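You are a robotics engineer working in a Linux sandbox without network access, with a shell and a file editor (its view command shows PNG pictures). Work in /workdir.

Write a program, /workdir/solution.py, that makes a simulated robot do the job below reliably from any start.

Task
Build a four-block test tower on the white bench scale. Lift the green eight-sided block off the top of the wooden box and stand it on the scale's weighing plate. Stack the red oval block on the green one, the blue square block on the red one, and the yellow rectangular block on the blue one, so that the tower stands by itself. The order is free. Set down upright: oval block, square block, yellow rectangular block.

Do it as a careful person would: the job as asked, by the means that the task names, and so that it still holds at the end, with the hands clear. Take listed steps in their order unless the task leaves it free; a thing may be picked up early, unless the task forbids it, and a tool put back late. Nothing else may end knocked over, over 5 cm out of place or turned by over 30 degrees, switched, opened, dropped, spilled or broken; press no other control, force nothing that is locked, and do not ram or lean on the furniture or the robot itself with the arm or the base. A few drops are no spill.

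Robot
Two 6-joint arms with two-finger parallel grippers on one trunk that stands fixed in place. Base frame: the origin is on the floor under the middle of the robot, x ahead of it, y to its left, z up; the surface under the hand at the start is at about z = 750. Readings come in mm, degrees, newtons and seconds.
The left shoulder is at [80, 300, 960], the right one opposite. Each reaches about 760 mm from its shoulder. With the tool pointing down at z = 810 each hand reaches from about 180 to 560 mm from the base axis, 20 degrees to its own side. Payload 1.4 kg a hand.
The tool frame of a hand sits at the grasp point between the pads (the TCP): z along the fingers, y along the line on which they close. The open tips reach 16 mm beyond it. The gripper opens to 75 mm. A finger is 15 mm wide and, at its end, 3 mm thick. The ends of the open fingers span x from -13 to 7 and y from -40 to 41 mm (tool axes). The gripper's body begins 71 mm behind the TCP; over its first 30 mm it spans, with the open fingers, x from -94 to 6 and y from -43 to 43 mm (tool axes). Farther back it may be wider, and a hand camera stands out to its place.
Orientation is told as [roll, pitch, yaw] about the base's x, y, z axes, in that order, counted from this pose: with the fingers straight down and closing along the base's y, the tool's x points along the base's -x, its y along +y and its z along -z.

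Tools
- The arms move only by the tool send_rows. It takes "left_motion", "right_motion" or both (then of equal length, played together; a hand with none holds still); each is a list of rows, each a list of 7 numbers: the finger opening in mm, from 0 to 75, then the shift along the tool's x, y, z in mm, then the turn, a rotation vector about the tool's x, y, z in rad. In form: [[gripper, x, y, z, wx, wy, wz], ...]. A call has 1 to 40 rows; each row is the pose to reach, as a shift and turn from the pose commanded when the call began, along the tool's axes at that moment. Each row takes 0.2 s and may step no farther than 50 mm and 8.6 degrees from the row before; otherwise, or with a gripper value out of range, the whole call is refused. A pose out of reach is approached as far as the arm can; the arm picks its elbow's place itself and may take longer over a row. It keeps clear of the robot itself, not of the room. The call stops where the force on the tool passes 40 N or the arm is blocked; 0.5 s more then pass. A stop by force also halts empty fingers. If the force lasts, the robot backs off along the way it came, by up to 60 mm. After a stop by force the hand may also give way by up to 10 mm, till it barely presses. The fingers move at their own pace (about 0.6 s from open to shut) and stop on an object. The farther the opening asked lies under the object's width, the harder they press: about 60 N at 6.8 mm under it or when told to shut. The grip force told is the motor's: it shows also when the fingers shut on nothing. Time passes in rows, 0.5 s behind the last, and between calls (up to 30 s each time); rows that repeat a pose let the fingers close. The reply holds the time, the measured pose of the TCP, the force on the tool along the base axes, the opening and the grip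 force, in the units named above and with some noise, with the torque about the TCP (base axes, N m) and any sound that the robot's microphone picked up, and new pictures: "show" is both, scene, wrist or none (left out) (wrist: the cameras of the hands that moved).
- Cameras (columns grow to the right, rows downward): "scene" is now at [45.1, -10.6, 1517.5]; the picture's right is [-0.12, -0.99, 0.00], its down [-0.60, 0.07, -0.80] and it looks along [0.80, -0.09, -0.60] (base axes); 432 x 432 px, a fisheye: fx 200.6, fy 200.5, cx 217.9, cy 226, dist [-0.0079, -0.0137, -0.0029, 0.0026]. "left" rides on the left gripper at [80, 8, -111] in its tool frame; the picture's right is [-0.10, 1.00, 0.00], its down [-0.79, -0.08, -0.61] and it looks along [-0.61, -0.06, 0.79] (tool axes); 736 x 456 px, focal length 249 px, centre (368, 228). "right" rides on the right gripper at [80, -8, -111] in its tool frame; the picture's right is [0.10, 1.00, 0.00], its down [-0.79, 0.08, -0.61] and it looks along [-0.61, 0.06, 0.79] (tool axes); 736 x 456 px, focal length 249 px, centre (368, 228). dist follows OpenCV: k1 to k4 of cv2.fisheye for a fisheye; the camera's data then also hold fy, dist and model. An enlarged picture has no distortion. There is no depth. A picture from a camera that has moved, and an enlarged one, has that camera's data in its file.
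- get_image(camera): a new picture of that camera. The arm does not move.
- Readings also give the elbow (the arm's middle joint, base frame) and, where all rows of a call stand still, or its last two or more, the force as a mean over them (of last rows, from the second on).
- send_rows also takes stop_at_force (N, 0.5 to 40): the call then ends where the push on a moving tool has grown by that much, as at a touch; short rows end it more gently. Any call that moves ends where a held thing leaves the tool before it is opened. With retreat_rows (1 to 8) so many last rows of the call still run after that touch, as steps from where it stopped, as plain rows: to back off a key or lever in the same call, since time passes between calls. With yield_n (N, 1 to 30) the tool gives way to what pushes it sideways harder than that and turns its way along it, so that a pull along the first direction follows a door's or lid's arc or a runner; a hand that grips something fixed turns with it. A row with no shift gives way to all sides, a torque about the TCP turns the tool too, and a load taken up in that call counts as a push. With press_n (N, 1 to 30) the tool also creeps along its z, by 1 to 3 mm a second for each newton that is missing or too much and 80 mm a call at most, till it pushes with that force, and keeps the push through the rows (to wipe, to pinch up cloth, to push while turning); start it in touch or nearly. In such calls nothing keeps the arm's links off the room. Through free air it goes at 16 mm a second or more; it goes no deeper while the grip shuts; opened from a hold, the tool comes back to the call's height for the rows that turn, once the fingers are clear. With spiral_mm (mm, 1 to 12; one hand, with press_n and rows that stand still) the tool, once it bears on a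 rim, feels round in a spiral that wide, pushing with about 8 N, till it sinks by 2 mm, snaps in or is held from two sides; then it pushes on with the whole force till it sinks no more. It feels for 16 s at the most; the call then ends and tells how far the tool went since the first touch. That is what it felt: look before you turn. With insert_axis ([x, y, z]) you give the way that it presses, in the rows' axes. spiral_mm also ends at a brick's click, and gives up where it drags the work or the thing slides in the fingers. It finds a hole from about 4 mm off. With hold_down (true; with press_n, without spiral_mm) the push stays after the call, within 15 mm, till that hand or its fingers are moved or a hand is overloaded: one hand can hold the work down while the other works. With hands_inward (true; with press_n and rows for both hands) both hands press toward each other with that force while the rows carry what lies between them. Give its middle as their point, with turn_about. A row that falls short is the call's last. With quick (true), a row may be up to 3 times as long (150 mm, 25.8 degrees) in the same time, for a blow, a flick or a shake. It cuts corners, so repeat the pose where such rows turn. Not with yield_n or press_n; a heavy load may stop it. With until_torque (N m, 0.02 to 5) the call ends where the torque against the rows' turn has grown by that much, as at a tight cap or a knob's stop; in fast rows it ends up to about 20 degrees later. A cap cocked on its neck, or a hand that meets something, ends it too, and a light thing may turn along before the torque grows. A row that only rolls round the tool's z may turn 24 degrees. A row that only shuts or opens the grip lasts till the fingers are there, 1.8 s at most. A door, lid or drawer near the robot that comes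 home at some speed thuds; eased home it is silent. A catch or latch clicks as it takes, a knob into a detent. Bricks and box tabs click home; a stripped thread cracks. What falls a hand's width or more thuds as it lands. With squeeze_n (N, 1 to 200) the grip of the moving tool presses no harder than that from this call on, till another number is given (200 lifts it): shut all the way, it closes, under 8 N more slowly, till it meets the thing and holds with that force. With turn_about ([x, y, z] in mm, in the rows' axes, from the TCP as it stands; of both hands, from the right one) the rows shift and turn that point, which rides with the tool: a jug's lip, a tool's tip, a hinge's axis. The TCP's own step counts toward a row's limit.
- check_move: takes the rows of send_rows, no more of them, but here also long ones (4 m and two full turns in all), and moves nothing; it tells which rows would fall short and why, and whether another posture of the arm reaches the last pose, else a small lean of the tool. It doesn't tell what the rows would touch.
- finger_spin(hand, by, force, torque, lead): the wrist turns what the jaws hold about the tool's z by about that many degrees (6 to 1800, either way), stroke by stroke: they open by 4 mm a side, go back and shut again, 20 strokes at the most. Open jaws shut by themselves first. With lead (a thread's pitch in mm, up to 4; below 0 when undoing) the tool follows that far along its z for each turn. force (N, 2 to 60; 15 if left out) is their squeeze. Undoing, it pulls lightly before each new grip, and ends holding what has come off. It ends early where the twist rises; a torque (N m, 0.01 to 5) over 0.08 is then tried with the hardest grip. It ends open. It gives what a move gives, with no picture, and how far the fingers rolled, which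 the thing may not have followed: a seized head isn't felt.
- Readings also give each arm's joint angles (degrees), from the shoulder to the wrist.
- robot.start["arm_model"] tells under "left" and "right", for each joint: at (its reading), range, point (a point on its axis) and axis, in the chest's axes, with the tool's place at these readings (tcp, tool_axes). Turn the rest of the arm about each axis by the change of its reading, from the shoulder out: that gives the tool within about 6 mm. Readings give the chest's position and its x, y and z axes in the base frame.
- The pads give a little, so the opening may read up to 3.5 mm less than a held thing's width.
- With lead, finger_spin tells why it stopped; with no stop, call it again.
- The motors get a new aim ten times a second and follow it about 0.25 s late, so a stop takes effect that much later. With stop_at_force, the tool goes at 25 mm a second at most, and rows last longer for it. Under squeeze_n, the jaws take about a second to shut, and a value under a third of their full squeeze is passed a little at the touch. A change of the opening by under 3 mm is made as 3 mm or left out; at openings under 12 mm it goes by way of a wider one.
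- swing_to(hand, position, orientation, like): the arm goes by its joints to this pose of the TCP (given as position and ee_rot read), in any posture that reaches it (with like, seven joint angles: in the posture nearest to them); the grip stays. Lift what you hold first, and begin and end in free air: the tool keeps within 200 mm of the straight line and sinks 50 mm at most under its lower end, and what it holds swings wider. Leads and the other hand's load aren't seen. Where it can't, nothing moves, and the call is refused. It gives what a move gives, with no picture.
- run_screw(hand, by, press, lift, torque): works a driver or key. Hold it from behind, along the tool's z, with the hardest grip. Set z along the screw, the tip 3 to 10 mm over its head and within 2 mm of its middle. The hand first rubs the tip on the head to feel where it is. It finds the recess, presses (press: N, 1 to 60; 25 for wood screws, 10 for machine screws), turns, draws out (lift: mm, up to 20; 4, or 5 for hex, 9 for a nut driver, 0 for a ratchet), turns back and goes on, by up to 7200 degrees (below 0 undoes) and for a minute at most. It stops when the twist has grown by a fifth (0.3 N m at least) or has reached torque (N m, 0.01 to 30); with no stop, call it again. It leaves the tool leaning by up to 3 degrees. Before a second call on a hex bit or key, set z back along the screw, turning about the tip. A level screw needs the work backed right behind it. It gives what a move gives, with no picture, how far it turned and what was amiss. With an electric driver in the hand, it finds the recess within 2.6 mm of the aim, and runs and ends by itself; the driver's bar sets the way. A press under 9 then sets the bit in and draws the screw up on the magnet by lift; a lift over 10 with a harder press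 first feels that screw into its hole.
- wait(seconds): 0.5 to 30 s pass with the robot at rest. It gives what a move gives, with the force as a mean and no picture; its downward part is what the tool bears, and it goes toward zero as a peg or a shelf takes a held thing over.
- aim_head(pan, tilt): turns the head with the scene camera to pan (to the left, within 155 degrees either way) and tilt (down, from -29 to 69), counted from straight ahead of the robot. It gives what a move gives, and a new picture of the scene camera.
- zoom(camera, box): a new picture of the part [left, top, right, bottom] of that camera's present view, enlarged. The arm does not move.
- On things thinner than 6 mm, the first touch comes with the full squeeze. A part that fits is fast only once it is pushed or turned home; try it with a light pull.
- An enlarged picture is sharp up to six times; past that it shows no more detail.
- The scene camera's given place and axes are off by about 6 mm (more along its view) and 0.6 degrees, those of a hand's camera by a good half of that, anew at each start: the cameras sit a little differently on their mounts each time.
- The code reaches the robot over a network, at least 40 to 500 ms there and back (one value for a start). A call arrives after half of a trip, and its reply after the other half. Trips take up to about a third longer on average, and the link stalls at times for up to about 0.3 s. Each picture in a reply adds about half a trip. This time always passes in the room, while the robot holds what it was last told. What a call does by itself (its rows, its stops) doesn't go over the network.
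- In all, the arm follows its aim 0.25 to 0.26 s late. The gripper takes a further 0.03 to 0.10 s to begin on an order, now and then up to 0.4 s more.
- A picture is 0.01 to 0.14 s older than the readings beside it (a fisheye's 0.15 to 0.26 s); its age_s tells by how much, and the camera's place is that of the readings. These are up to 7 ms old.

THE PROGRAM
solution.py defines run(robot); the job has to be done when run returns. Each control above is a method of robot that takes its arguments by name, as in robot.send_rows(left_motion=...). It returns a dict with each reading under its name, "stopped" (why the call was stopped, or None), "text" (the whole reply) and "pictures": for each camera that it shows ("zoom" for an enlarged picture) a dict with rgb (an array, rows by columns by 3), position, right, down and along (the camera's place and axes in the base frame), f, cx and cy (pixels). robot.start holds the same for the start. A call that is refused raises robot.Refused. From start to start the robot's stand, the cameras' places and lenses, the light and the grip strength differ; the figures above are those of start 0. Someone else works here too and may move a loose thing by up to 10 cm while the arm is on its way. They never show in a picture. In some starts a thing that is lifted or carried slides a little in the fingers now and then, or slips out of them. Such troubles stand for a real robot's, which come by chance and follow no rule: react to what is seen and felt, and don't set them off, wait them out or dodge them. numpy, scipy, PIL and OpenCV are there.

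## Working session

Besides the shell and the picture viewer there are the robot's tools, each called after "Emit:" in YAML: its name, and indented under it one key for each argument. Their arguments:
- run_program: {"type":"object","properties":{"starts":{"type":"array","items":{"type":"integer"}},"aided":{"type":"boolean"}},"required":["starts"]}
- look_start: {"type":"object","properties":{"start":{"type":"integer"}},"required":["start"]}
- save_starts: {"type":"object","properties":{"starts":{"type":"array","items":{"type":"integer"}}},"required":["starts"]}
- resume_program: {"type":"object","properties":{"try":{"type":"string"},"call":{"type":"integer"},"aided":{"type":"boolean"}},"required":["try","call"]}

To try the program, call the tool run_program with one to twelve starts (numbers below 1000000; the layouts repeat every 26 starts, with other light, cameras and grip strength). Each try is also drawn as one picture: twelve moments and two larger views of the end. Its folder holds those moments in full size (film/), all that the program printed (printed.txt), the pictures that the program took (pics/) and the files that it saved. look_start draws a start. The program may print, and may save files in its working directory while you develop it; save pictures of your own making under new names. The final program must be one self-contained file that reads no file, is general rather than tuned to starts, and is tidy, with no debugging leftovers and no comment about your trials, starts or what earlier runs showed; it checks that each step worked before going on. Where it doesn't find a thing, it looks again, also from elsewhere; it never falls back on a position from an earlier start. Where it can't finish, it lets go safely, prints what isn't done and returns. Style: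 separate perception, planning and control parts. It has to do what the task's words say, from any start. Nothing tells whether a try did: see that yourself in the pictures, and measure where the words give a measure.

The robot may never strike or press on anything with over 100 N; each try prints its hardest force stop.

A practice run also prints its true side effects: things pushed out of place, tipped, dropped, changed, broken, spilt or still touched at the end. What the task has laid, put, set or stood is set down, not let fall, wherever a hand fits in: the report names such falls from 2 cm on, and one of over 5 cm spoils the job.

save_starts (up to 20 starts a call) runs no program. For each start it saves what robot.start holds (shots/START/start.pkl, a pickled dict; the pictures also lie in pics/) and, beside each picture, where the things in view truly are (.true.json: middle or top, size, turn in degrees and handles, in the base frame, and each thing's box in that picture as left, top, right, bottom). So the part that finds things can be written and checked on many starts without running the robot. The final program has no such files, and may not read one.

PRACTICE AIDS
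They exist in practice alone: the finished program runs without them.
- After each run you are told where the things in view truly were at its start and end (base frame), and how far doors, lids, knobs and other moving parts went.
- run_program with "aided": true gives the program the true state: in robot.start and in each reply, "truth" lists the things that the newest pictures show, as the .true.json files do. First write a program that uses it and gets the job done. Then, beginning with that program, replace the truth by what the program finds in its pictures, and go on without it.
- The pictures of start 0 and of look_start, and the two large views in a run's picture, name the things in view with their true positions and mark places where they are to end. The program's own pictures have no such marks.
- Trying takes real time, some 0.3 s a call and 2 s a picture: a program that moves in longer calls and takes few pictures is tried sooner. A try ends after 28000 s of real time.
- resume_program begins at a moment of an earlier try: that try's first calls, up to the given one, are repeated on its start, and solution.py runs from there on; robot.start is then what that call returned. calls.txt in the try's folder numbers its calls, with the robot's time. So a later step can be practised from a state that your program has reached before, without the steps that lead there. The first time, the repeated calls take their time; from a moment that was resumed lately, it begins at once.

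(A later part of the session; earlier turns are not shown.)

```bash
cd /workdir; ls; wc -l src/*; cat build.sh; cat src/a_geometry.py
```

```text
build.sh
c_before_cramped.py
cov.pkl
cov.py
cov_drop0.png
cov_moved0.png
dv.py
e1.py
e2.py
e3.py
e4.py
e5.py
e6.py
e7.py
e8.py
ed.py
good1.py
kin.py
mont.py
o.png
o1.txt
o2.txt
pics
rp.py
runs
shots
solution.py
src
st.py
start0
t1.py
t10.py
t11.py
t12.py
t13.py
t14.py
t15.py
t16.py
t17.py
t18.py
t19.py
t2.py
t20.py
t21.py
t22.py
t23.py
t3.py
t4.py
t5.py
t6.py
t7.py
t8.py
t9.py
tab.py
  395 src/a_geometry.py
  479 src/b_perception.py
  245 src/c_planning.py
  152 src/d_control.py
  234 src/e_task.py
  100 src/z_dev.py
   50 src/zz_faults.py
 1655 total
#!/bin/bash
cd /workdir
if [ "$1" = final ]; then cat src/[a-y]_*.py > solution.py; else cat src/[a-z]_*.py > solution.py; fi
if [ "$1" = faults ]; then sed "s/__FAULTS__/'$2'.split(',')/" src/zz_faults.py >> solution.py; fi
python -c "import ast;ast.parse(open('solution.py').read())" && wc -l solution.py
"""Builds a four-block tower (green, red, blue, yellow) on the bench scale.

Parts: geometry, perception, planning, control, and the task that joins them.
Lengths are in mm, angles in radians unless a name says degrees.
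"""
import itertools
from dataclasses import dataclass, field

import cv2
import numpy as np
from scipy.spatial import ConvexHull
from scipy.spatial.transform import Rotation

# ======================================================================
# Geometry
# ======================================================================

DEG = np.pi / 180
AHEAD, LEFT, UP = np.eye(3)
FINGERS_DOWN = np.diag([-1.0, 1.0, -1.0])
UPSIDE_DOWN = np.diag([1.0, -1.0, -1.0])
TABLE_Z = 750.0
PLATE_Z = TABLE_Z + 18.0
BLOCK_HEIGHT = 40.0


class Mishap(Exception):
    """A step did not work out; the scene has to be looked at afresh."""


def turn(vector):
    """The rotation matrices of rotation vectors."""
    vector = np.array(vector, float)
    return Rotation.from_rotvec(vector.reshape(-1, 3)).as_matrix().reshape(vector.shape + (3,))


def turn_about(axis, angle):
    return turn(np.multiply.outer(angle, axis))


def turn_vector(matrix):
    return Rotation.from_matrix(matrix).as_rotvec()


def unit(vector):
    return vector / np.maximum(np.linalg.norm(vector, axis=-1, keepdims=True), 1e-9)


def turn_between(a, b):
    """The shortest rotation that takes direction a to direction b."""
    axis = np.cross(a, b)
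    if np.linalg.norm(axis) < 1e-6:
        axis = 1e-6 * unit(np.cross(a, [0.8, 0.36, 0.48]))
    return turn_about(unit(axis), np.arctan2(np.linalg.norm(axis), a @ b))


def level_distance(a, b):
    return np.linalg.norm((a - b)[..., :2], axis=-1)


def leaning(heading, lean):
    """Tool axes with a level closing line and the fingers leaning toward a heading."""
    return turn_about(UP, heading) @ turn_about(-LEFT, lean) @ FINGERS_DOWN


def circle(count):
    return np.arange(count) * 2 * np.pi / count


@dataclass(frozen=True, eq=False)
class Pose:
    """A place and axes, or an array of them."""
    p: np.ndarray = field(default_factory=lambda: np.zeros(3))
    R: np.ndarray = field(default_factory=lambda: np.eye(3))

    def __matmul__(self, other):
        return Pose(self.p + (self.R @ other.p[..., None])[..., 0], self.R @ other.R)

    def __getitem__(self, index):
        return Pose(self.p[index], self.R[index])

    def inverse(self):
        return Pose(-self.R.T @ self.p, self.R.T)

    def place(self, points):
        return points @ np.swapaxes(self.R, -1, -2) + (self.p if self.p.ndim == 1 else self.p[..., None, :])

    def local(self, points):
        return (points - self.p) @ self.R

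    def shifted(self, offset):
        return Pose(self.p + offset, self.R)

    def nudged(self, step):
        """Shifted by step[:3] and turned about its own origin by step[3:]."""
        return Pose(self.p + step[:3], turn(step[3:]) @ self.R)

    def beyond(self, other):
        """The step that nudges the other pose into this one."""
        return np.r_[self.p - other.p, turn_vector(self.R @ other.R.T)]

    def miss(self, other):
        """The distance to another pose, with a degree counted as a millimetre."""
        return np.linalg.norm(self.beyond(other) / [1, 1, 1, DEG, DEG, DEG])

    def backed(self, distance):
        """Drawn back along its own z."""
        return self.shifted(-distance * self.R[..., 2])


def stacked(poses):
    return Pose(np.array([pose.p for pose in poses]), np.array([pose.R for pose in poses]))


class Solid:
    """A convex solid, bounded by planes."""

    def __init__(self, corners):
        self.corners = np.asarray(corners, float)
        self.half = np.abs(self.corners).max(axis=0)
        planes = np.unique(ConvexHull(self.corners).equations.round(5), axis=0)
        self.normals, self.offsets = planes[:, :3], -planes[:, 3]

    def hides(self, eye, points, margin):
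        """Which points the solid, grown by the margin, covers as seen from the eye."""
        slope = (points - eye) @ self.normals.T
        room = self.offsets + margin - self.normals @ eye
        reach = room / np.where(np.abs(slope) < 1e-9, 1e-9, slope)
        enter = np.where(slope <= -1e-9, reach, 0.0).max(axis=1)
        leave = np.where(slope <= -1e-9, 1.0, reach).min(axis=1)
        return enter < np.minimum(leave, 1.0)


class Prism(Solid):
    """A prism along z with rounded edges, and sample points along those edges."""

    def __init__(self, outline, height, rounding, spacing):
        super().__init__([[x, y, z] for x, y in outline for z in (-height / 2, height / 2)])
        self.rounding = rounding
        along = unit(np.roll(outline, -1, axis=0) - outline)
        out = np.c_[along[:, 1], -along[:, 0], np.zeros(len(outline))]
        before = np.roll(out, 1, axis=0)
        mitre = (out + before) / (1 + (out * before).sum(axis=1, keepdims=True))
        core = np.c_[outline, np.zeros(len(outline))] - rounding * mitre
        rise = UP * (height / 2 - rounding)
        edges = []
        for k, corner in enumerate(core):
            following = core[(k + 1) % len(core)]
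            edges += [(corner + rise, following + rise, out[k], UP),
                      (corner - rise, following - rise, out[k], -UP),
                      (corner - rise, corner + rise, out[k], before[k])]
        samples = []
        for start, end, face_a, face_b in edges:
            count = max(1, round(np.linalg.norm(end - start) / spacing))
            samples += [(start + (end - start) * (k + 0.5) / count, unit(end - start), face_a, face_b)
                        for k in range(count)]
        self.edge_points, self.edge_ways, self.face_a, self.face_b = map(np.array, zip(*samples))
        self.crease = 1 - (self.face_a * self.face_b).sum(axis=1)

    def seen_edges(self, eye):
        """The edge samples that face the eye: their points, directions and outward normals,
        how plainly each should show, whether the thing's colour lies just inside it (a face
        seen at a grazing angle mirrors instead), and whether it is on the outline.
        """
        sight = unit(eye - self.edge_points)
        facing = np.array([(face * sight).sum(axis=1) for face in (self.face_a, self.face_b)])
        outline, sharp = (facing[0] > 0) != (facing[1] > 0), self.crease > 0.2
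        keep = outline | (sharp & (facing.min(axis=0) > 0.04))
        painted = ~sharp | (facing.max(axis=0) > 0.33)
        plainness = np.where(outline, np.where(painted, 1.0, 0.2), 2 * self.crease ** 2)
        ways, middle = self.edge_ways[keep], unit(self.face_a[keep] + self.face_b[keep])
        side = unit(np.cross(ways, sight[keep]))
        side *= np.where((side * middle).sum(axis=1, keepdims=True) < 0, -1, 1)
        points = self.edge_points[keep] + self.rounding * np.where(outline[keep, None], side, middle)
        return points, ways, side, plainness[keep], painted[keep], outline[keep]

    def extent(self, direction):
        """How far the prism reaches from its middle in a direction of its own frame."""
        return (direction @ self.corners.T).max(axis=-1)


def rectangle(length, width):
    return np.array([[1, -1], [1, 1], [-1, 1], [-1, -1]]) * [length / 2, width / 2]


def ellipse(length, width, corners):
    angles = circle(corners) + np.pi / corners
    return np.c_[length * np.cos(angles), width * np.sin(angles)] / (2 * np.cos(np.pi / corners))


def rounded_rectangle(length, width, radius):
    return np.array([centre + radius * np.array([np.cos(angle), np.sin(angle)])
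                     for k, centre in enumerate(rectangle(length - 2 * radius, width - 2 * radius))
                     for angle in (k - 1 + np.linspace(0, 1, 5)) * np.pi / 2])


@dataclass(frozen=True, eq=False)
class Kind:
    """A sort of thing.

    folds: how many times it looks the same in a full turn about its axis.
    flats: the bearings, in its own frame, of the sides that it can lie on and is best held by.
    """
    name: str
    shape: Prism
    colour: str
    folds: int
    flats: tuple = ()

    @property
    def bulk(self):
        """How much more coarsely than a block it is looked at."""
        return 1.0 if self.flats else 3.5

    def attitudes(self):
        """Its different ways to rest: upright first, then on each sort of side."""
        sides = self.flats[:len(self.flats) // self.folds]
        return [np.eye(3)] + [turn_between(turn_about(UP, angle) @ AHEAD, -UP) for angle in sides]

    def resting_faces(self):
        return np.array([-UP, UP] + [turn_about(UP, angle) @ AHEAD for angle in self.flats])

    def settled(self, R):
        """The orientation in which it would come to rest from this one."""
        faces = self.resting_faces() @ R.T
        return turn_between(faces[faces[:, 2].argmin()], -UP) @ R

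    def nearest_twin(self, pose, other):
        """Of the poses that look the same as this one, the nearest to the other."""
        twins = pose.R @ turn_about(UP, circle(self.folds))
        return Pose(pose.p, twins[(twins * other.R).sum(axis=(1, 2)).argmax()])

    def squared(self, held):
        """Its pose in the tool's frame once the fingers have centred and aligned it."""
        faces = self.resting_faces() @ held.R.T
        face = faces[np.abs(faces[:, 1]).argmax()]
        aligned = abs(face[1]) > np.cos(35 * DEG)
        return Pose(held.p * [1, 0, 1], turn_between(face, np.sign(face[1]) * LEFT) @ held.R if aligned else held.R)

    def resting(self, place, floor, R):
        return Pose(np.array([place[0], place[1], floor + self.shape.extent(-R[2])]), R)

    def width(self, direction):
        return 2 * self.shape.extent(direction)

    def foot_z(self, pose):
        return pose.p[2] - self.shape.extent(-pose.R[2])

    def top_z(self, pose):
        return pose.p[2] + self.shape.extent(pose.R[2])

    def covers(self, pose, point, margin=0.0):
        """Whether a point lies over the upright thing, seen from above."""
        return (np.abs(pose.local(point)[..., :2]) < self.shape.half[:2] + margin).all(axis=-1)


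def _block(name, outline, rounding, colour, folds, flats):
    return Kind(name, Prism(outline, BLOCK_HEIGHT, rounding, 2.5), colour, folds, tuple(flats))


GREEN = _block("green eight-sided block", ellipse(32.7, 32.7, 8), 1.6, "green", 8, circle(8))
RED = _block("red oval block", ellipse(45, 31, 48), 1.45, "red", 2, circle(2) + np.pi / 2)
BLUE = _block("blue square block", rectangle(28, 28), 1.6, "blue", 4, circle(4))
YELLOW = _block("yellow rectangular block", rectangle(38, 24), 1.7, "yellow", 2, circle(4))
SCALE = Kind("bench scale", Prism(rounded_rectangle(220, 170, 18), 5, 1.5, 6.0), "white", 2)
BOX = Kind("wooden box", Prism(rectangle(140, 142), 143, 0.5, 8.0), "wood", 4)
BLOCKS = (GREEN, RED, BLUE, YELLOW)
PLATE_MIDDLE = np.array([18.0, 0.0, 0.0])


def is_upright(pose):
    return abs(pose.R[2, 2]) > np.cos(8 * DEG)


@dataclass
class Scene:
    """What is known of the bench. The scale's x axis points away from the robot."""
    scale: Pose = None
    box: Pose = None
    blocks: dict = field(default_factory=dict)
    bare_spots: np.ndarray = None
    front_edge: float = 0.0

    def things(self, without=None):
        known = [(SCALE, self.scale), (BOX, self.box), *self.blocks.items()]
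        return [(kind, pose) for kind, pose in known if pose is not None and kind is not without]

    def block_on(self, kind):
        """The block that rests on this one, if any."""
        pose = self.blocks[kind]
        return next((other for other, above in self.blocks.items()
                     if abs(other.foot_z(above) - kind.top_z(pose)) < 3
                     and level_distance(above.p, pose.p) < 25), None)

    def tower(self):
        """The blocks that stand as they should, from the plate up."""
        built = []
        for kind in BLOCKS:
            pose, seat = self.blocks.get(kind), self.seat(len(built))
            if pose is None or not is_upright(pose) or abs(kind.foot_z(pose) - seat[2]) > 3:
                break
            allowed = (6.0 if built else 35.0) + (5.0 if self.block_on(kind) else 0.0)
            if level_distance(pose.p, seat) > allowed:
                break
            built.append(kind)
        return built

    def seat(self, level):
        """The point on which the block of this level is to stand, offsetting any lean of the tower."""
        below = [self.blocks[kind].p for kind in BLOCKS[:level]] or [self.scale.place(PLATE_MIDDLE)]
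        x, y, _ = below[-1] + np.clip(np.mean(below, axis=0) - below[-1], -1.5, 1.5)
        return np.array([x, y, PLATE_Z + level * BLOCK_HEIGHT])


# ----------------------------------------------------------------------
# The hand and the arm
# ----------------------------------------------------------------------

FULL_OPENING = 75.0
FINGERTIPS = np.array([[7.0, 0.0, 16.0], [-10.0, 0.0, 16.0]])


def opening_for(width, spare=30.0):
    return np.minimum(FULL_OPENING, width + spare)


def finger_section(z):
    """A finger's span along the tool's x, and its thickness, at this z."""
    back = FINGERTIPS[0, 2] - z
    return FINGERTIPS[0, 0], FINGERTIPS[1, 0] - 0.9 * back, 3.0 + 0.26 * back


def finger_solids(opening):
    return [Solid([[x, side * (opening / 2 + y), z] for z in (16.0, -65.0)
                   for near, far, thickness in [finger_section(z)] for x in (near, far) for y in (0, thickness)])
            for side in (-1, 1)]


class Chain:
    """Kinematics of one arm: a turning base, three parallel joints and a two-joint wrist."""

    def __init__(self, start, side):
        model = start["arm_model"][side]
        chest = Pose(np.array(start["chest position"], float), np.array(start["chest axes"], float).T)
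        used = [k for k, axis in enumerate(model["axis"]) if np.any(axis)]
        self.home, self.limits = np.radians(model["at"])[used], np.radians(model["range"])[used]
        points = chest.place(np.array(model["point"], float)[used])
        self.axes = unit(np.array(model["axis"], float)[used] @ chest.R.T)
        tool_axes = Rotation.from_matrix(np.array(model["tool_axes"], float).T).as_matrix()
        self.tool = chest @ Pose(np.array(model["tcp"], float), tool_axes)
        wrist = points[5] + self.axes[5] * ((points[4] - points[5]) @ self.axes[5])
        self.base, self.sense = points[0], np.sign(self.axes[0, 2])
        self.ahead = unit(np.cross(self.axes[1], UP))
        plane = (np.vstack([points[1:4], wrist]) - self.base) @ np.array([self.ahead, UP]).T
        links = np.diff(plane, axis=0)
        self.shoulder, self.lengths = plane[0], np.linalg.norm(links, axis=1)
        self.slopes = np.arctan2(links[:, 0], links[:, 1]) % (2 * np.pi)
        self.wrist = self.tool.local(wrist)
        self.limits[2, 0] = self.home[2] - (self.slopes[1] - self.slopes[0])

    def forward(self, joints):
        """The tool's pose, and the places of the elbow and the two wrist joints."""
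        moved = joints - self.home
        swing = turn_about(UP, self.sense * moved[..., 0])
        pitch = np.cumsum(moved[..., 1:4], axis=-1)
        out = self.shoulder[0] + np.cumsum(self.lengths * np.sin(self.slopes + pitch), axis=-1)
        high = self.shoulder[1] + np.cumsum(self.lengths * np.cos(self.slopes + pitch), axis=-1)
        points = self.base + out[..., None] * (swing @ self.ahead)[..., None, :] + high[..., None] * UP
        R = (swing @ turn_about(self.axes[1], pitch[..., 2]) @ turn_about(self.axes[4], moved[..., 4])
             @ turn_about(self.axes[5], moved[..., 5]) @ self.tool.R)
        return Pose(points[..., 2, :] - R @ self.wrist, R), points

    def inverse(self, pose):
        """The joint angles for a pose. Out of reach, the elbow comes out straight."""
        wrist = pose.p + pose.R @ self.wrist - self.base
        swing = np.arctan2(wrist @ np.cross(UP, self.ahead), wrist @ self.ahead)
        basis = np.array([self.axes[1], self.axes[4], np.cross(self.axes[1], self.axes[4])]).T
        hand = np.sign(self.axes[5] @ basis[:, 2])
        skew = np.arcsin(hand * self.axes[5] @ basis[:, 0])
        rest = (basis.T @ turn_about(UP, -swing) @ pose.R @ self.tool.R.T
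                @ turn_about(self.axes[4], skew) @ basis)
        pitch = np.arctan2(-rest[..., 1, 2], rest[..., 2, 2])
        sway = np.arcsin(np.clip(rest[..., 0, 2], -1, 1)) - skew
        roll = hand * np.arctan2(-rest[..., 0, 1], rest[..., 0, 0])
        upper, fore, last = self.lengths
        out = np.hypot(wrist[..., 0], wrist[..., 1]) - self.shoulder[0] - last * np.sin(self.slopes[2] + pitch)
        high = wrist[..., 2] - self.shoulder[1] - last * np.cos(self.slopes[2] + pitch)
        bend = np.arccos(np.clip((out ** 2 + high ** 2 - upper ** 2 - fore ** 2) / (2 * upper * fore), -1, 1))
        slope = np.arctan2(out, high) - np.arctan2(fore * np.sin(bend), upper + fore * np.cos(bend))
        first, second = slope - self.slopes[0], slope + bend - self.slopes[1]
        return self.home + np.stack([self.sense * swing, first, second - first, pitch - second, sway, roll], -1)

    def slack(self, joints):
        """How far each joint is from the end of its range."""
        return np.minimum(joints - self.limits[:, 0], self.limits[:, 1] - joints)
```

```bash
cd /workdir; cat src/c_planning.py
```

```text
# ======================================================================
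# Planning
# ======================================================================

STANDOFF = 65.0
HOVER = 35.0
SHORT_OF_TOWER = 30.0
TIP_ROOM = 7.0
LEAST_SLACK = np.radians([6, 6, 22, 6, 6, 6])
RELAY_COST = 2.5
YAWS = 24


@dataclass
class Move:
    """A block's journey: the grip is the hand's pose in the block's frame just before it closes."""
    arm: "Arm"
    kind: Kind
    grip: Pose
    opening: float
    target: Pose
    on_tower: bool
    cost: float


def _hand_spheres():
    """Rows of x, y, z, the finger it rides on (-1, 0, 1), its radius and the room it needs."""
    rows = [[x, side * y, z, side, 0, 3 + 0.11 * (16 - z)]
            for side in (-1, 1) for z in (16, 2, -16, -40, -65)
            for near, far, y in [finger_section(z)] for x in np.linspace(near, far, 2 if z > 0 else 3)]
    rows += [[x, y, -88, 0, 25, 10] for x in (-74, -44, -14) for y in (-25, 25)]
    rows += [[-44, 0, -130, 0, 42, 10], [86, 0, -119, 0, 23, 10], [40, 0, -115, 0, 12, 10]]
    return np.array(rows, float)


HAND_SPHERES = _hand_spheres()
ON_FINGER = np.r_[HAND_SPHERES[:, 3], np.zeros(5)] != 0
ARM_RADII = np.r_[HAND_SPHERES[:, 4], np.full(5, 45.0)]
ARM_NEEDS = np.r_[HAND_SPHERES[:, 5], np.full(5, 15.0)]


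def distances(points, things):
    """How far points are from the table and from each of the things, these taken as boxes."""
    layers = [points[..., 2] - TABLE_Z]
    for kind, pose in things:
        beyond = np.abs(pose.local(points)) - kind.shape.half
        layers.append(np.linalg.norm(np.maximum(beyond, 0), axis=-1) + np.minimum(beyond.max(axis=-1), 0))
    return np.array(layers)


def arm_gaps(arm, joints, opening, things):
    """The gap from each thing to each sphere of the hand, forearm and wrist motor, for rows of joint angles."""
    readings, links = arm.chain.forward(joints)
    spread = np.multiply.outer(np.reshape(opening, (-1, 1)) * HAND_SPHERES[:, 3] / 2, LEFT)
    hand = readings.nudged(arm.error).place(HAND_SPHERES[:, :3] + spread)
    forearm = np.array([[0, 0, 1], [0, 1, 0], [0.3, 0.7, 0], [0.6, 0.4, 0]]) @ links
    wrist = links[:, 2:]
    motor = wrist + 58 * unit(np.cross(wrist - links[:, 1:2], np.cross(UP, wrist - arm.chain.base)))
    rest = np.concatenate([forearm, motor], axis=1) + arm.error[:3]
    return distances(np.concatenate([hand, rest], axis=1), things) - ARM_RADII


def has_room(arm, things, hand, opening):
    """Whether the hand can be at a pose that was planned and has since been corrected."""
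    joints = arm.joints_for(hand)[None]
    return ((arm_gaps(arm, joints, opening, things) > 0.6 * ARM_NEEDS).all()
            and (arm.chain.slack(joints) > LEAST_SLACK / 2).all())


def hand_cost(arm, things, hands, opening):
    """How awkward each pose of the open hand is; infinite where the arm or the room forbids it."""
    joints, before = arm.joints_for(hands), arm.joints_for(hands.backed(STANDOFF))
    slack = np.minimum(arm.chain.slack(joints), arm.chain.slack(before))
    lean = np.arctan2(-hands.R[..., 2, 0], -hands.R[..., 2, 2]) / DEG
    possible = (slack > LEAST_SLACK).all(axis=-1) & (lean > -45) & (lean < 82)
    cost = np.full(possible.shape, np.inf)
    if possible.any():
        joints, slack, lean, hands = joints[possible], slack[possible], lean[possible], hands[possible]
        opening = np.broadcast_to(opening, possible.shape)[possible]
        room = np.minimum(*(arm_gaps(arm, rows, opening, things) for rows in (joints, before[possible]))) / ARM_NEEDS
        crowding = np.maximum(0, 3.5 - np.where(ON_FINGER, 1.5 * room, room).min(axis=-1)) ** 2
        strain = np.maximum(0, 1 - (slack - LEAST_SLACK) / (25 * DEG)) ** 2
        twist = ((joints - arm.chain.home)[:, 4:] / (90 * DEG)) ** 2
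        across = np.maximum(0, -np.sign(arm.chain.base[1]) * hands.p[:, 1] - 50) / 100
        cost[possible] = (np.where(room.min(axis=(0, 2)) < 1, np.inf, 0) + 0.5 * crowding.sum(axis=0) + across
                          + 3 * strain.sum(axis=1) + 0.6 * twist.sum(axis=1) + ((lean - 25) / 45) ** 2)
    return cost


def grips_on(kind, R):
    """The grips that close on opposite sides or on the ends of a block that rests in this orientation."""
    closing = np.r_[turn_about(UP, circle(max(4, len(kind.flats)))), turn_about(AHEAD, circle(2) + np.pi / 2)]
    axes = (closing[:, None] @ turn_about(LEFT, circle(72)) @ FINGERS_DOWN).reshape(-1, 3, 3)
    rise = R[2] @ axes
    usable = (np.abs(rise[:, 1]) < 0.5) & (rise[:, 2] < -0.2)
    axes, rise = axes[usable], rise[usable]
    tip_height = kind.shape.extent(-R[2]) + (rise @ FINGERTIPS.T).min(axis=1)
    back = np.maximum(7.0, (TIP_ROOM - tip_height) / -rise[:, 2])
    return Pose(-back[:, None] * axes[..., 2], axes)[back < 18]


def grip_cost(arm, things, kind, poses, grips, on_tower=False):
    """The cost of each grip (columns) on the block in each of the poses (rows).

    On the tower the fingers must lean forward, or the camera cannot see under the block.
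    """
    width, hands = kind.width(grips.R[..., 1]), poses[:, None] @ grips
    blind = on_tower & (hands.R[..., 2, 0] > 0)
    turned_over = poses.R[:, None, 2, 2] < -0.5
    return (hand_cost(arm, things, hands, opening_for(width)) + np.where(blind, np.inf, 0)
            + 0.5 * (width / 40) ** 8 + 6 * turned_over)


def approaches(arm, things, kind, pose, grips, may_tilt):
    """The best way to come at each grip: the hand's pose in the block's frame, its opening, the cost.

    Where room is short the hand opens less, or tilts sideways and squares the block as it closes.
    """
    ways, openings, costs = [], [], []
    tilts_degrees = 0.7 * kind.width(pose.R[2]) * np.linspace(-1, 1, 5) if may_tilt else [0]
    for spare, tilt in itertools.product((30, 14), tilts_degrees):
        way = grips @ Pose(-0.35 * abs(tilt) * UP, turn_about(AHEAD, tilt * DEG))
        width = kind.width(way.R[..., 1])
        ways.append(way)
        openings.append(opening_for(width, spare))
        costs.append(hand_cost(arm, things, pose @ way, openings[-1]) + 0.5 * np.minimum(width / 40, 1.25) ** 8
                     + np.where(width > FULL_OPENING - 14, np.inf, 0) + (30 - spare + abs(tilt)) / 3)
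    best = np.argmin(costs, axis=0), np.arange(len(grips.p))
    return stacked(ways)[best], np.array(openings)[best], np.array(costs)[best]


def resting_poses(kind, points, attitude):
    """The block in this attitude on each of the points, at every yaw."""
    R = turn_about(UP, circle(YAWS)) @ attitude
    centres = np.reshape(points, (-1, 3)) + UP * kind.shape.extent(-attitude[2])
    return Pose(np.repeat(centres, len(R), axis=0), np.tile(R, (len(centres), 1, 1)))


def tower_poses(kind, scene):
    seat = scene.seat(BLOCKS.index(kind))
    ends = [resting_poses(kind, seat, attitude) for attitude in (np.eye(3), UPSIDE_DOWN)]
    return Pose(np.concatenate([end.p for end in ends]), np.concatenate([end.R for end in ends]))


def cheapest_move(arms, scene, kind, targets, onward, on_tower, mishaps):
    """Each arm's best way to take the block to one of the targets; onward is their further cost.

    After mishaps the costs are stirred, so that the same way is not tried over and over.
    """
    things, moves, stir = scene.things(without=kind), [], np.random.default_rng(mishaps)
    for arm in arms:
        if arm.load is kind:
            grips = stacked([arm.held.inverse()])
            ways, openings, pick = grips, np.zeros(1), np.zeros(1)
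        elif any(other.load for other in arms):
            continue
        else:
            grips = grips_on(kind, scene.blocks[kind].R)
            ways, openings, pick = approaches(arm, things, kind, scene.blocks[kind], grips, not on_tower)
        usable = np.flatnonzero(np.isfinite(pick) & (pick < pick.min() + 25))
        if len(usable):
            total = pick[usable] + grip_cost(arm, things, kind, targets, grips[usable], on_tower) + onward[:, None]
            total += 0.5 * mishaps * (stir.random(total.shape[1]) + stir.random((len(total), 1)))
            target, grip = np.unravel_index(total.argmin(), total.shape)
            grip = usable[grip]
            moves.append(Move(arm, kind, ways[grip], openings[grip], targets[target], on_tower, total.min()))
    return moves


def onward_cost(arms, scene, kind, poses):
    """The cost of taking the block to the tower from each of the poses, which share one attitude."""
    things, grips, best = scene.things(without=kind), grips_on(kind, poses.R[0]), np.full(len(poses.p), np.inf)
    for arm in arms:
        place = grip_cost(arm, things, kind, tower_poses(kind, scene), grips, True).min(axis=0)
        usable = np.isfinite(place)
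        if usable.any():
            best = np.minimum(best, (grip_cost(arm, things, kind, poses, grips[usable]) + place[usable]).min(axis=1))
    return best


def blocks_in_the_way(scene):
    """The blocks that lie where the tower's next one is to go, or on that one."""
    level = len(scene.tower())
    wanted, seat = BLOCKS[level], scene.seat(level)
    return [kind for kind, pose in scene.blocks.items() if kind is not wanted
            and (kind.top_z(pose) > seat[2] + 5 and level_distance(pose.p, seat) < 60
                 or wanted in scene.blocks and scene.block_on(wanted) is kind)]


def plan_move(arms, scene, mishaps, set_aside):
    """The next move: straight to the tower if that is easy, else to a handier spot on the table."""
    hindering = sorted(blocks_in_the_way(scene), key=lambda kind: -scene.blocks[kind].p[2])
    wanted = BLOCKS[len(scene.tower())]
    kind = ([arm.load for arm in arms if arm.load] + hindering + [wanted])[0]
    bound_for_tower = kind is wanted and not hindering
    moves = []
    if bound_for_tower and not set_aside:
        targets = tower_poses(kind, scene)
        moves += cheapest_move(arms, scene, kind, targets, np.zeros(len(targets.p)), True, mishaps)
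    if all(move.cost > RELAY_COST + 1 for move in moves) and len(scene.bare_spots):
        attitudes = [np.eye(3), UPSIDE_DOWN]
        pose = scene.blocks.get(kind) or next(arm.pose @ arm.held for arm in arms if arm.load)
        if abs(pose.R[2, 2]) < 0.7:
            attitudes.append(kind.settled(pose.R))
        for attitude in attitudes:
            spots = scene.bare_spots[:40]
            targets = resting_poses(kind, spots * [1, 1, 0] + UP * TABLE_Z, attitude)
            onward = 20 + np.hypot(targets.p[:, 0], targets.p[:, 1]) / 50
            if bound_for_tower:
                onward = np.minimum(onward, onward_cost(arms, scene, kind, targets))
            onward += RELAY_COST + np.repeat(np.maximum(0, 75 - spots[:, 2]) / 30, YAWS) ** 2
            moves += cheapest_move(arms, scene, kind, targets, onward, False, mishaps)
    move = min(moves, key=lambda move: move.cost, default=None)
    if move is None or not np.isfinite(move.cost):
        raise Mishap(f"there is no free way to move the {kind.name}")
    return move


def plan_route(arm, scene, goal):
    """Joint angles to pass on the way to a pose, well clear of everything known."""
    def raised(pose, height, pull):
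        inward = unit((arm.chain.base - pose.p) * [1, 1, 0])
        return arm.joints_for(pose.shifted(UP * (height - pose.p[2]) + pull * inward))

    def leg_cost(start, end):
        joints = np.linspace(start, end, 16)
        hands = arm.chain.forward(joints)[0].nudged(arm.error)
        gap = arm_gaps(arm, joints, max(arm.width, arm.opening), things).min(axis=(0, 2))
        if arm.load:
            corners = (hands @ arm.held).place(arm.load.shape.corners)
            gap = np.minimum(gap, distances(corners, things).min(axis=(0, 2)))
            gap = np.minimum(gap, np.maximum(hands.p[:, 0] - scene.front_edge, 15))
        length = np.linalg.norm(np.diff(hands.p, axis=0), axis=1).sum() + 100 * np.abs(end - start).max()
        return 40 + length * (1 + np.mean(np.maximum(0, 42 - gap) ** 2) / 25)

    things, routes = scene.things(), []
    here, there = arm.joints_for(arm.pose), arm.joints_for(goal)
    for rise in (0, 35, 70, 110, 160):
        height = max(arm.pose.p[2], goal.p[2]) + rise
        choices = [[[]] + [[via] for pull in (0, 60, 120) for via in [raised(pose, height, pull)]
                           if (arm.chain.slack(via) > 4 * DEG).all()] for pose in (arm.pose, goal)]
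        routes += [first + second + [there] for first, second in itertools.product(*choices)]
    return min(routes, key=lambda route: sum(map(leg_cost, [here] + route, route)))
```

```bash
cd /workdir; cat src/d_control.py
```

```text
# ======================================================================
# Control
# ======================================================================

JOINT_PLAY = np.radians([0.22, 0.85, 0.55, 0.4, 0.35, 0.28])
GREATEST_ERROR = np.array([50, 50, 35, 13 * DEG, 13 * DEG, 13 * DEG])
GREATEST_LAG = 22.0
FAST, SLOW, CREEP = 36.0, 14.0, 4.0
SQUEEZE_N = 45


class Arm:
    """One arm with its hand and camera.

    reading: the tool's pose as the motors tell it; error: how the true pose lies from that.
    load: the sort of block in the hand; held: its pose in the tool's frame.
    play: how far each joint trails its command, going up and going down.
    """

    def __init__(self, robot, side):
        self.robot, self.side, self.chain = robot, side, Chain(robot.start, side)
        self.load = self.held = self.command = None
        self.forget_error()
        self.play = np.array([JOINT_PLAY, JOINT_PLAY])
        self.opening = FULL_OPENING
        self._take_readings(robot.start)
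        self.mount = calibrated_mount(robot.start["pictures"][side], self.reading)

    @property
    def pose(self):
        return self.reading.nudged(self.error)

    def believe(self, pose):
        error = pose.beyond(self.reading)
        if (np.abs(error) > GREATEST_ERROR).any():
            raise Mishap(f"the {self.side} hand's camera and its readings do not agree")
        self.error, self.calibrated = error, True

    def forget_error(self):
        self.error, self.calibrated = np.zeros(6), False

    def joints_for(self, pose):
        return self.chain.inverse(pose.nudged(-self.error))

    def eye(self):
        blinds = [(solid, self.pose) for solid in finger_solids(self.width)]
        return Eye(self.robot, self.side, self.robot.start["pictures"][self.side],
                   self.pose @ self.mount, blinds)

    def travel(self, route):
        for joints in route:
            self._move(joints, FAST)

    def go(self, pose, pace=SLOW, tolerance=2.0):
        """Moves to a pose, and again where friction has left the hand short of it."""
        for _ in range(3):
            self._move(self.joints_for(pose), pace)
            if self.pose.miss(pose) < tolerance:
                break

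    def press_to(self, pose):
        """Creeps toward a pose that something may keep the hand from."""
        play = self.play.copy()
        self._move(self.joints_for(pose), CREEP)
        self.play = play

    def relax(self):
        """Takes the push off whatever the hand touches."""
        self._send(stacked([self.reading]))

    def grasp(self, kind, held):
        self.opening = 0.0
        self._send(stacked([self.command]), squeeze_n=SQUEEZE_N)
        square = kind.squared(held)
        if not kind.width(square.R[1]) - 5 < self.width < kind.width(held.R[1]) + 3:
            raise Mishap(f"the fingers did not close on the {kind.name}")
        self.load = kind
        self.held = min(square, held, key=lambda pose: abs(kind.width(pose.R[1]) - self.width - 1))

    def open(self, opening):
        self.load, self.held, self.opening = None, None, float(opening)
        self._find_command()
        self._send(stacked([self.command]))

    def rest(self):
        self._take_readings(self.robot.wait(seconds=1.0))

    def _move(self, goal, pace):
        """One eased move by the joints; the command leads each joint by its play."""
        self._find_command()
        goal = np.clip(goal, self.chain.limits[:, 0] + 3 * DEG, self.chain.limits[:, 1] - 3 * DEG)
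        start = self.chain.inverse(self.reading)
        track = self.chain.forward(np.linspace(start, goal, 9))[0]
        size = 8 * max(max(np.linalg.norm(step[:3]), 300 * np.linalg.norm(step[3:]))
                       for step in (track[k + 1].beyond(track[k]) for k in range(8)))
        count = int(np.ceil(1.5 * size / pace + 1e-6))
        if count > 38:
            self._move((start + goal) / 2, pace)
            return self._move(goal, pace)
        way = np.tanh((goal - start) / (0.15 * DEG))
        lead = way * np.where(way > 0, *self.play)
        time = np.linspace(0, 1, count + 1)[:, None]
        commands = start + lead + (goal - start) * time ** 2 * (3 - 2 * time)
        commands = np.vstack([(self.chain.inverse(self.command) + commands[0]) / 2, commands])
        self._send(self.chain.forward(commands)[0])
        if self.reading.miss(track[-1]) > GREATEST_LAG:
            self.relax()
            raise Mishap(f"something holds the {self.side} arm back")
        self._learn_play(start, commands[-1])

    def _learn_play(self, start, command):
        now = self.chain.inverse(self.reading)
        for play, way in zip(self.play, (1, -1)):
            trail = np.clip(way * (command - now), 0.3 * JOINT_PLAY, 1.8 * JOINT_PLAY)
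            telling = (way * (now - start) > 0.2 * DEG) | (trail > play)
            play += 0.6 * telling * (trail - play)

    def _send(self, poses, **options):
        steps = self.command.inverse() @ poses
        rows = np.c_[np.full(len(steps.p), self.opening), steps.p, turn_vector(steps.R)]
        try:
            reply = self.robot.send_rows(**{f"{self.side}_motion": rows.tolist()}, **options)
        except self.robot.Refused as refusal:
            raise Mishap(f"the {self.side} arm refused a move: {refusal}") from refusal
        self.command = None if reply["stopped"] else poses[-1]
        self._take_readings(reply)
        if reply["stopped"]:
            raise Mishap(f"the {self.side} arm was stopped: {reply['stopped']}")
        if "leant on" in reply["text"]:
            raise Mishap(f"the {self.side} arm has touched something")

    def _find_command(self):
        """Rows count from the commanded pose; where that is unknown, it is set to the reading."""
        if self.command is None:
            self.command = self.reading
            try:
                self._take_readings(self.robot.swing_to(
                    hand=self.side, position=self.reading.p.tolist(), orientation=self.ee_rot, like=self.angles))
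            except self.robot.Refused:
                print(f"the {self.side} arm goes on from its readings")

    def _take_readings(self, reply):
        self.ee_rot, self.angles = (list(map(float, reply[f"{self.side}_{name}"]))
                                    for name in ("ee_rot", "joint angles"))
        R = Rotation.from_euler("xyz", self.ee_rot, degrees=True).as_matrix() @ FINGERS_DOWN
        self.reading = Pose(np.array(reply[f"{self.side}_position"], float), R)
        self.width = float(reply[f"{self.side}_grip_width"])
        if self.load and self.width < 15:
            kind, self.load, self.held = self.load, None, None
            raise Mishap(f"the {kind.name} has slipped from the fingers")
```

```bash
cd /workdir; cat src/e_task.py
```

```text
# ======================================================================
# Task
# ======================================================================

MOST_ROUNDS = 30
MOST_MISHAPS_IN_A_ROW = 6
HEAD_TARGETS = np.array([[540.0, 0.0, TABLE_Z], [540.0, 350.0, TABLE_Z], [540.0, -350.0, TABLE_Z]])


def side_pose(arm, x, y, z, heading_degrees, lean_degrees):
    """A pose given for the left arm, mirrored for the right one."""
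    side = np.sign(arm.chain.base[1])
    return Pose(np.array([x, side * y, z], float), leaning(side * heading_degrees * DEG, lean_degrees * DEG))


class Builder:
    """Surveys the bench, moves one block, and surveys again until the tower stands."""

    def __init__(self, robot):
        self.robot, self.scene = robot, Scene()
        self.arms = [Arm(robot, side) for side in ("left", "right")]
        self.busy = None

    def build(self):
        mishaps = 0
        for _ in range(MOST_ROUNDS):
            try:
                self.clear_away()
                self.look_around()
                if len(self.scene.tower()) == len(BLOCKS):
                    return True
                move = plan_move(self.arms, self.scene, mishaps, self.held() is not None and mishaps > 1)
                if move.arm.load is None:
                    self.pick(move)
                self.place(move)
                mishaps = 0
            except Mishap as mishap:
                print(mishap)
                mishaps += 1
                if mishaps >= MOST_MISHAPS_IN_A_ROW:
                    break
                if mishaps == 3:
                    for arm in self.arms:
                        arm.forget_error()
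        return False

    def give_up(self):
        """Sets down whatever is held and takes the hands away."""
        for mishaps in range(3):
            try:
                self.clear_away()
                if self.held() is None:
                    return
                self.place(plan_move(self.arms, self.scene, mishaps, True))
            except Mishap as mishap:
                print(mishap)

    def held(self):
        return next((arm.load for arm in self.arms if arm.load), None)

    def travel(self, arm, goal):
        arm.travel(plan_route(arm, self.scene, goal))

    def clear_away(self):
        """Backs a busy hand off its work and takes both out of the head's view."""
        if self.busy is not None:
            arm = self.busy
            if arm.command is None:
                arm.rest()
            if arm.load is None and arm.opening < 15:
                arm.open(FULL_OPENING)
            self.busy = None
            arm.go(arm.pose.shifted(UP * HOVER) if arm.load else arm.pose.backed(STANDOFF), tolerance=10)
        for arm in self.arms:
            aside = side_pose(arm, 420, 360, 880, 10, 20) if arm.load else side_pose(arm, 320, 420, 930, 20, 15)
            if arm.pose.miss(aside) > 30:
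                self.travel(arm, aside)

    def vantages(self):
        """Eyes with an overview each: the head in several directions, then the free hands."""
        for target in HEAD_TARGETS:
            sight = target - self.robot.start["pictures"]["scene"]["position"]
            picture = self.robot.aim_head(
                pan=float(np.arctan2(sight[1], sight[0]) / DEG),
                tilt=float(np.arcsin(-unit(sight)[2]) / DEG))["pictures"]["scene"]
            eye = Eye(self.robot, "scene", picture, camera_of(picture))
            yield eye, eye.close_up(target, 400)
        for arm in self.arms:
            if arm.load is None:
                self.travel(arm, side_pose(arm, 470, 230, 1030, -15, 20))
                eye = arm.eye()
                yield eye, eye.wide()
                self.clear_away()

    def look_around(self):
        """Surveys the bench afresh, from more places if the next block is not to be seen."""
        scene = Scene()
        for eye, overview in self.vantages():
            survey(eye, overview, scene, self.scene, self.held())
            if scene.scale and scene.box and (self.held() or all(
                    kind in scene.blocks for kind in BLOCKS[:len(scene.tower()) + 1])):
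                self.scene = scene
                return self.clear_away()
        missing = [kind.name for kind in (SCALE, BOX, *BLOCKS) if kind not in dict(scene.things())]
        raise Mishap("not found: " + ", ".join(missing))

    def take_bearing(self, arm, kind, view, screens, first):
        """Corrects the hand's pose by a resting thing; a shift too large for that is the thing's."""
        expected = dict(self.scene.things())[kind]
        seen = sight_resting(view, kind, expected, screens, first)
        shift = (seen.p - expected.p) * [1, 1, 0]
        excess = np.linalg.norm(shift) - (12 if arm.calibrated else 25)
        pose = Pose(expected.p + unit(shift) * max(0, excess), kind.settled(seen.R))
        arm.believe(pose @ seen.inverse() @ arm.pose)
        if kind is SCALE:
            self.scene.scale = pose
        else:
            self.scene.blocks[kind] = pose
        if is_upright(pose) != is_upright(expected):
            raise Mishap(f"the {kind.name} rests on another side than it seemed to")

    def servo(self, arm, goal, look, tolerance):
        """Moves and looks in turn until the hand is at the goal, which each look may change."""
        for _ in range(4):
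            if arm.pose.miss(goal()) < tolerance:
                return
            if (arm.chain.slack(arm.joints_for(goal())) < LEAST_SLACK / 2).any():
                raise Mishap(f"the {arm.side} hand cannot reach its place")
            arm.go(goal())
            look()
        if arm.pose.miss(goal()) > 1.6 * tolerance:
            raise Mishap(f"the {arm.side} hand does not get to its place")

    def require_room(self, arm, kind, hand, opening):
        if not has_room(arm, self.scene.things(without=kind), hand, opening):
            raise Mishap(f"the {arm.side} hand has no room at the {kind.name}")

    def pick(self, move):
        arm, kind, opening, blocks = move.arm, move.kind, move.opening, self.scene.blocks

        def hand(back=0.0, up=0.0):
            return (blocks[kind] @ move.grip).backed(back).shifted(UP * up)

        def look(first=False):
            eye = arm.eye()
            self.take_bearing(arm, kind, eye.close_up(blocks[kind].p, 70 if first else 45), eye.blinds, first)
            self.require_room(arm, kind, hand(), opening)

        arm.open(opening)
        self.travel(arm, hand(STANDOFF, 15))
        look(first=True)
        self.servo(arm, lambda: hand(STANDOFF, 15), look, 8)
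        self.busy = arm
        self.servo(arm, lambda: hand(32), look, 4)
        self.servo(arm, hand, look, 3)
        arm.grasp(kind, arm.pose.inverse() @ blocks[kind])
        del blocks[kind]
        arm.go(arm.pose.shifted(UP * HOVER), tolerance=6)
        self.busy = None

    def place(self, move):
        arm, kind, level = move.arm, move.kind, BLOCKS.index(move.kind)
        opening = opening_for(kind.width(arm.held.R[1]))
        support = BLOCKS[level - 1] if move.on_tower and level else None

        def hand(gap=0.0):
            place = self.scene.seat(level) + UP * BLOCK_HEIGHT / 2 if move.on_tower else move.target.p
            return Pose(place + UP * gap, move.target.R) @ arm.held.inverse()

        def look(first=False):
            eye, load = arm.eye(), arm.pose @ arm.held
            focus = (load.p + self.scene.blocks[support].p) / 2 if support else load.p
            view = eye.close_up(focus, 45 + np.linalg.norm(focus - load.p) + (15 if first else 0))
            held = sight_held(view, kind, arm.pose, arm.held, eye.blinds)
            if held is None and move.on_tower:
                raise Mishap(f"the {kind.name} is not to be seen between the fingers")
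            arm.held = held or arm.held
            screens = eye.blinds + [(kind.shape, arm.pose @ arm.held)]
            if support:
                self.take_bearing(arm, support, view, screens, first)
            elif move.on_tower and first:
                self.take_bearing(arm, SCALE, eye.wide(), screens, first)
            self.require_room(arm, kind, hand(), opening)

        lookout = hand(HOVER).shifted(-SHORT_OF_TOWER * hand().R[:, 2] * [1, 1, 0])
        roomy = support and has_room(arm, self.scene.things(), lookout, opening)
        self.travel(arm, lookout if roomy else hand(HOVER))
        look(first=True)
        self.servo(arm, lambda: hand(HOVER), look, 8)
        self.busy = arm
        self.servo(arm, lambda: hand(14), look, 4)
        if support:
            self.servo(arm, lambda: hand(4), look, 2.5)
            self.seat_on_block(arm, hand, look)
        else:
            self.seat_on_surface(arm, hand)
        placed = arm.pose @ arm.held
        arm.open(opening)
        self.scene.blocks[kind] = Pose(placed.p, kind.settled(placed.R))

    def seat_on_block(self, arm, hand, look):
        """Lowers the block until the camera sees it on its support, or that keeps the hand back."""
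        kind = arm.load
        for depth in (1.0, 1.5, 3.0):
            goal = hand(-depth)
            arm.press_to(goal)
            kept_back = arm.pose.p[2] - goal.p[2] > 2
            look()
            block, seat = arm.pose @ arm.held, self.scene.seat(BLOCKS.index(kind))
            if level_distance(block.p, seat) > 4.5:
                break
            if kind.foot_z(block) - seat[2] < (3.0 if kept_back else 1.5):
                return
        raise Mishap(f"the {kind.name} did not come to stand in its place")

    def seat_on_surface(self, arm, hand):
        """Lowers the block until the table or the plate keeps the hand from following."""
        for depth in (0, 5, 10, 15, 20, 25):
            arm.press_to(hand(-depth))
            if depth and arm.pose.p[2] - hand(-depth).p[2] > 4:
                break
        arm.relax()


def run(robot):
    builder = Builder(robot)
    if builder.build():
        print("The tower stands: green, red, blue and yellow on the scale.")
    else:
        builder.give_up()
        built = builder.scene.tower() if builder.scene.scale else []
        print("Not done: " + ", ".join(kind.name for kind in BLOCKS if kind not in built) + " not stacked.")
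```

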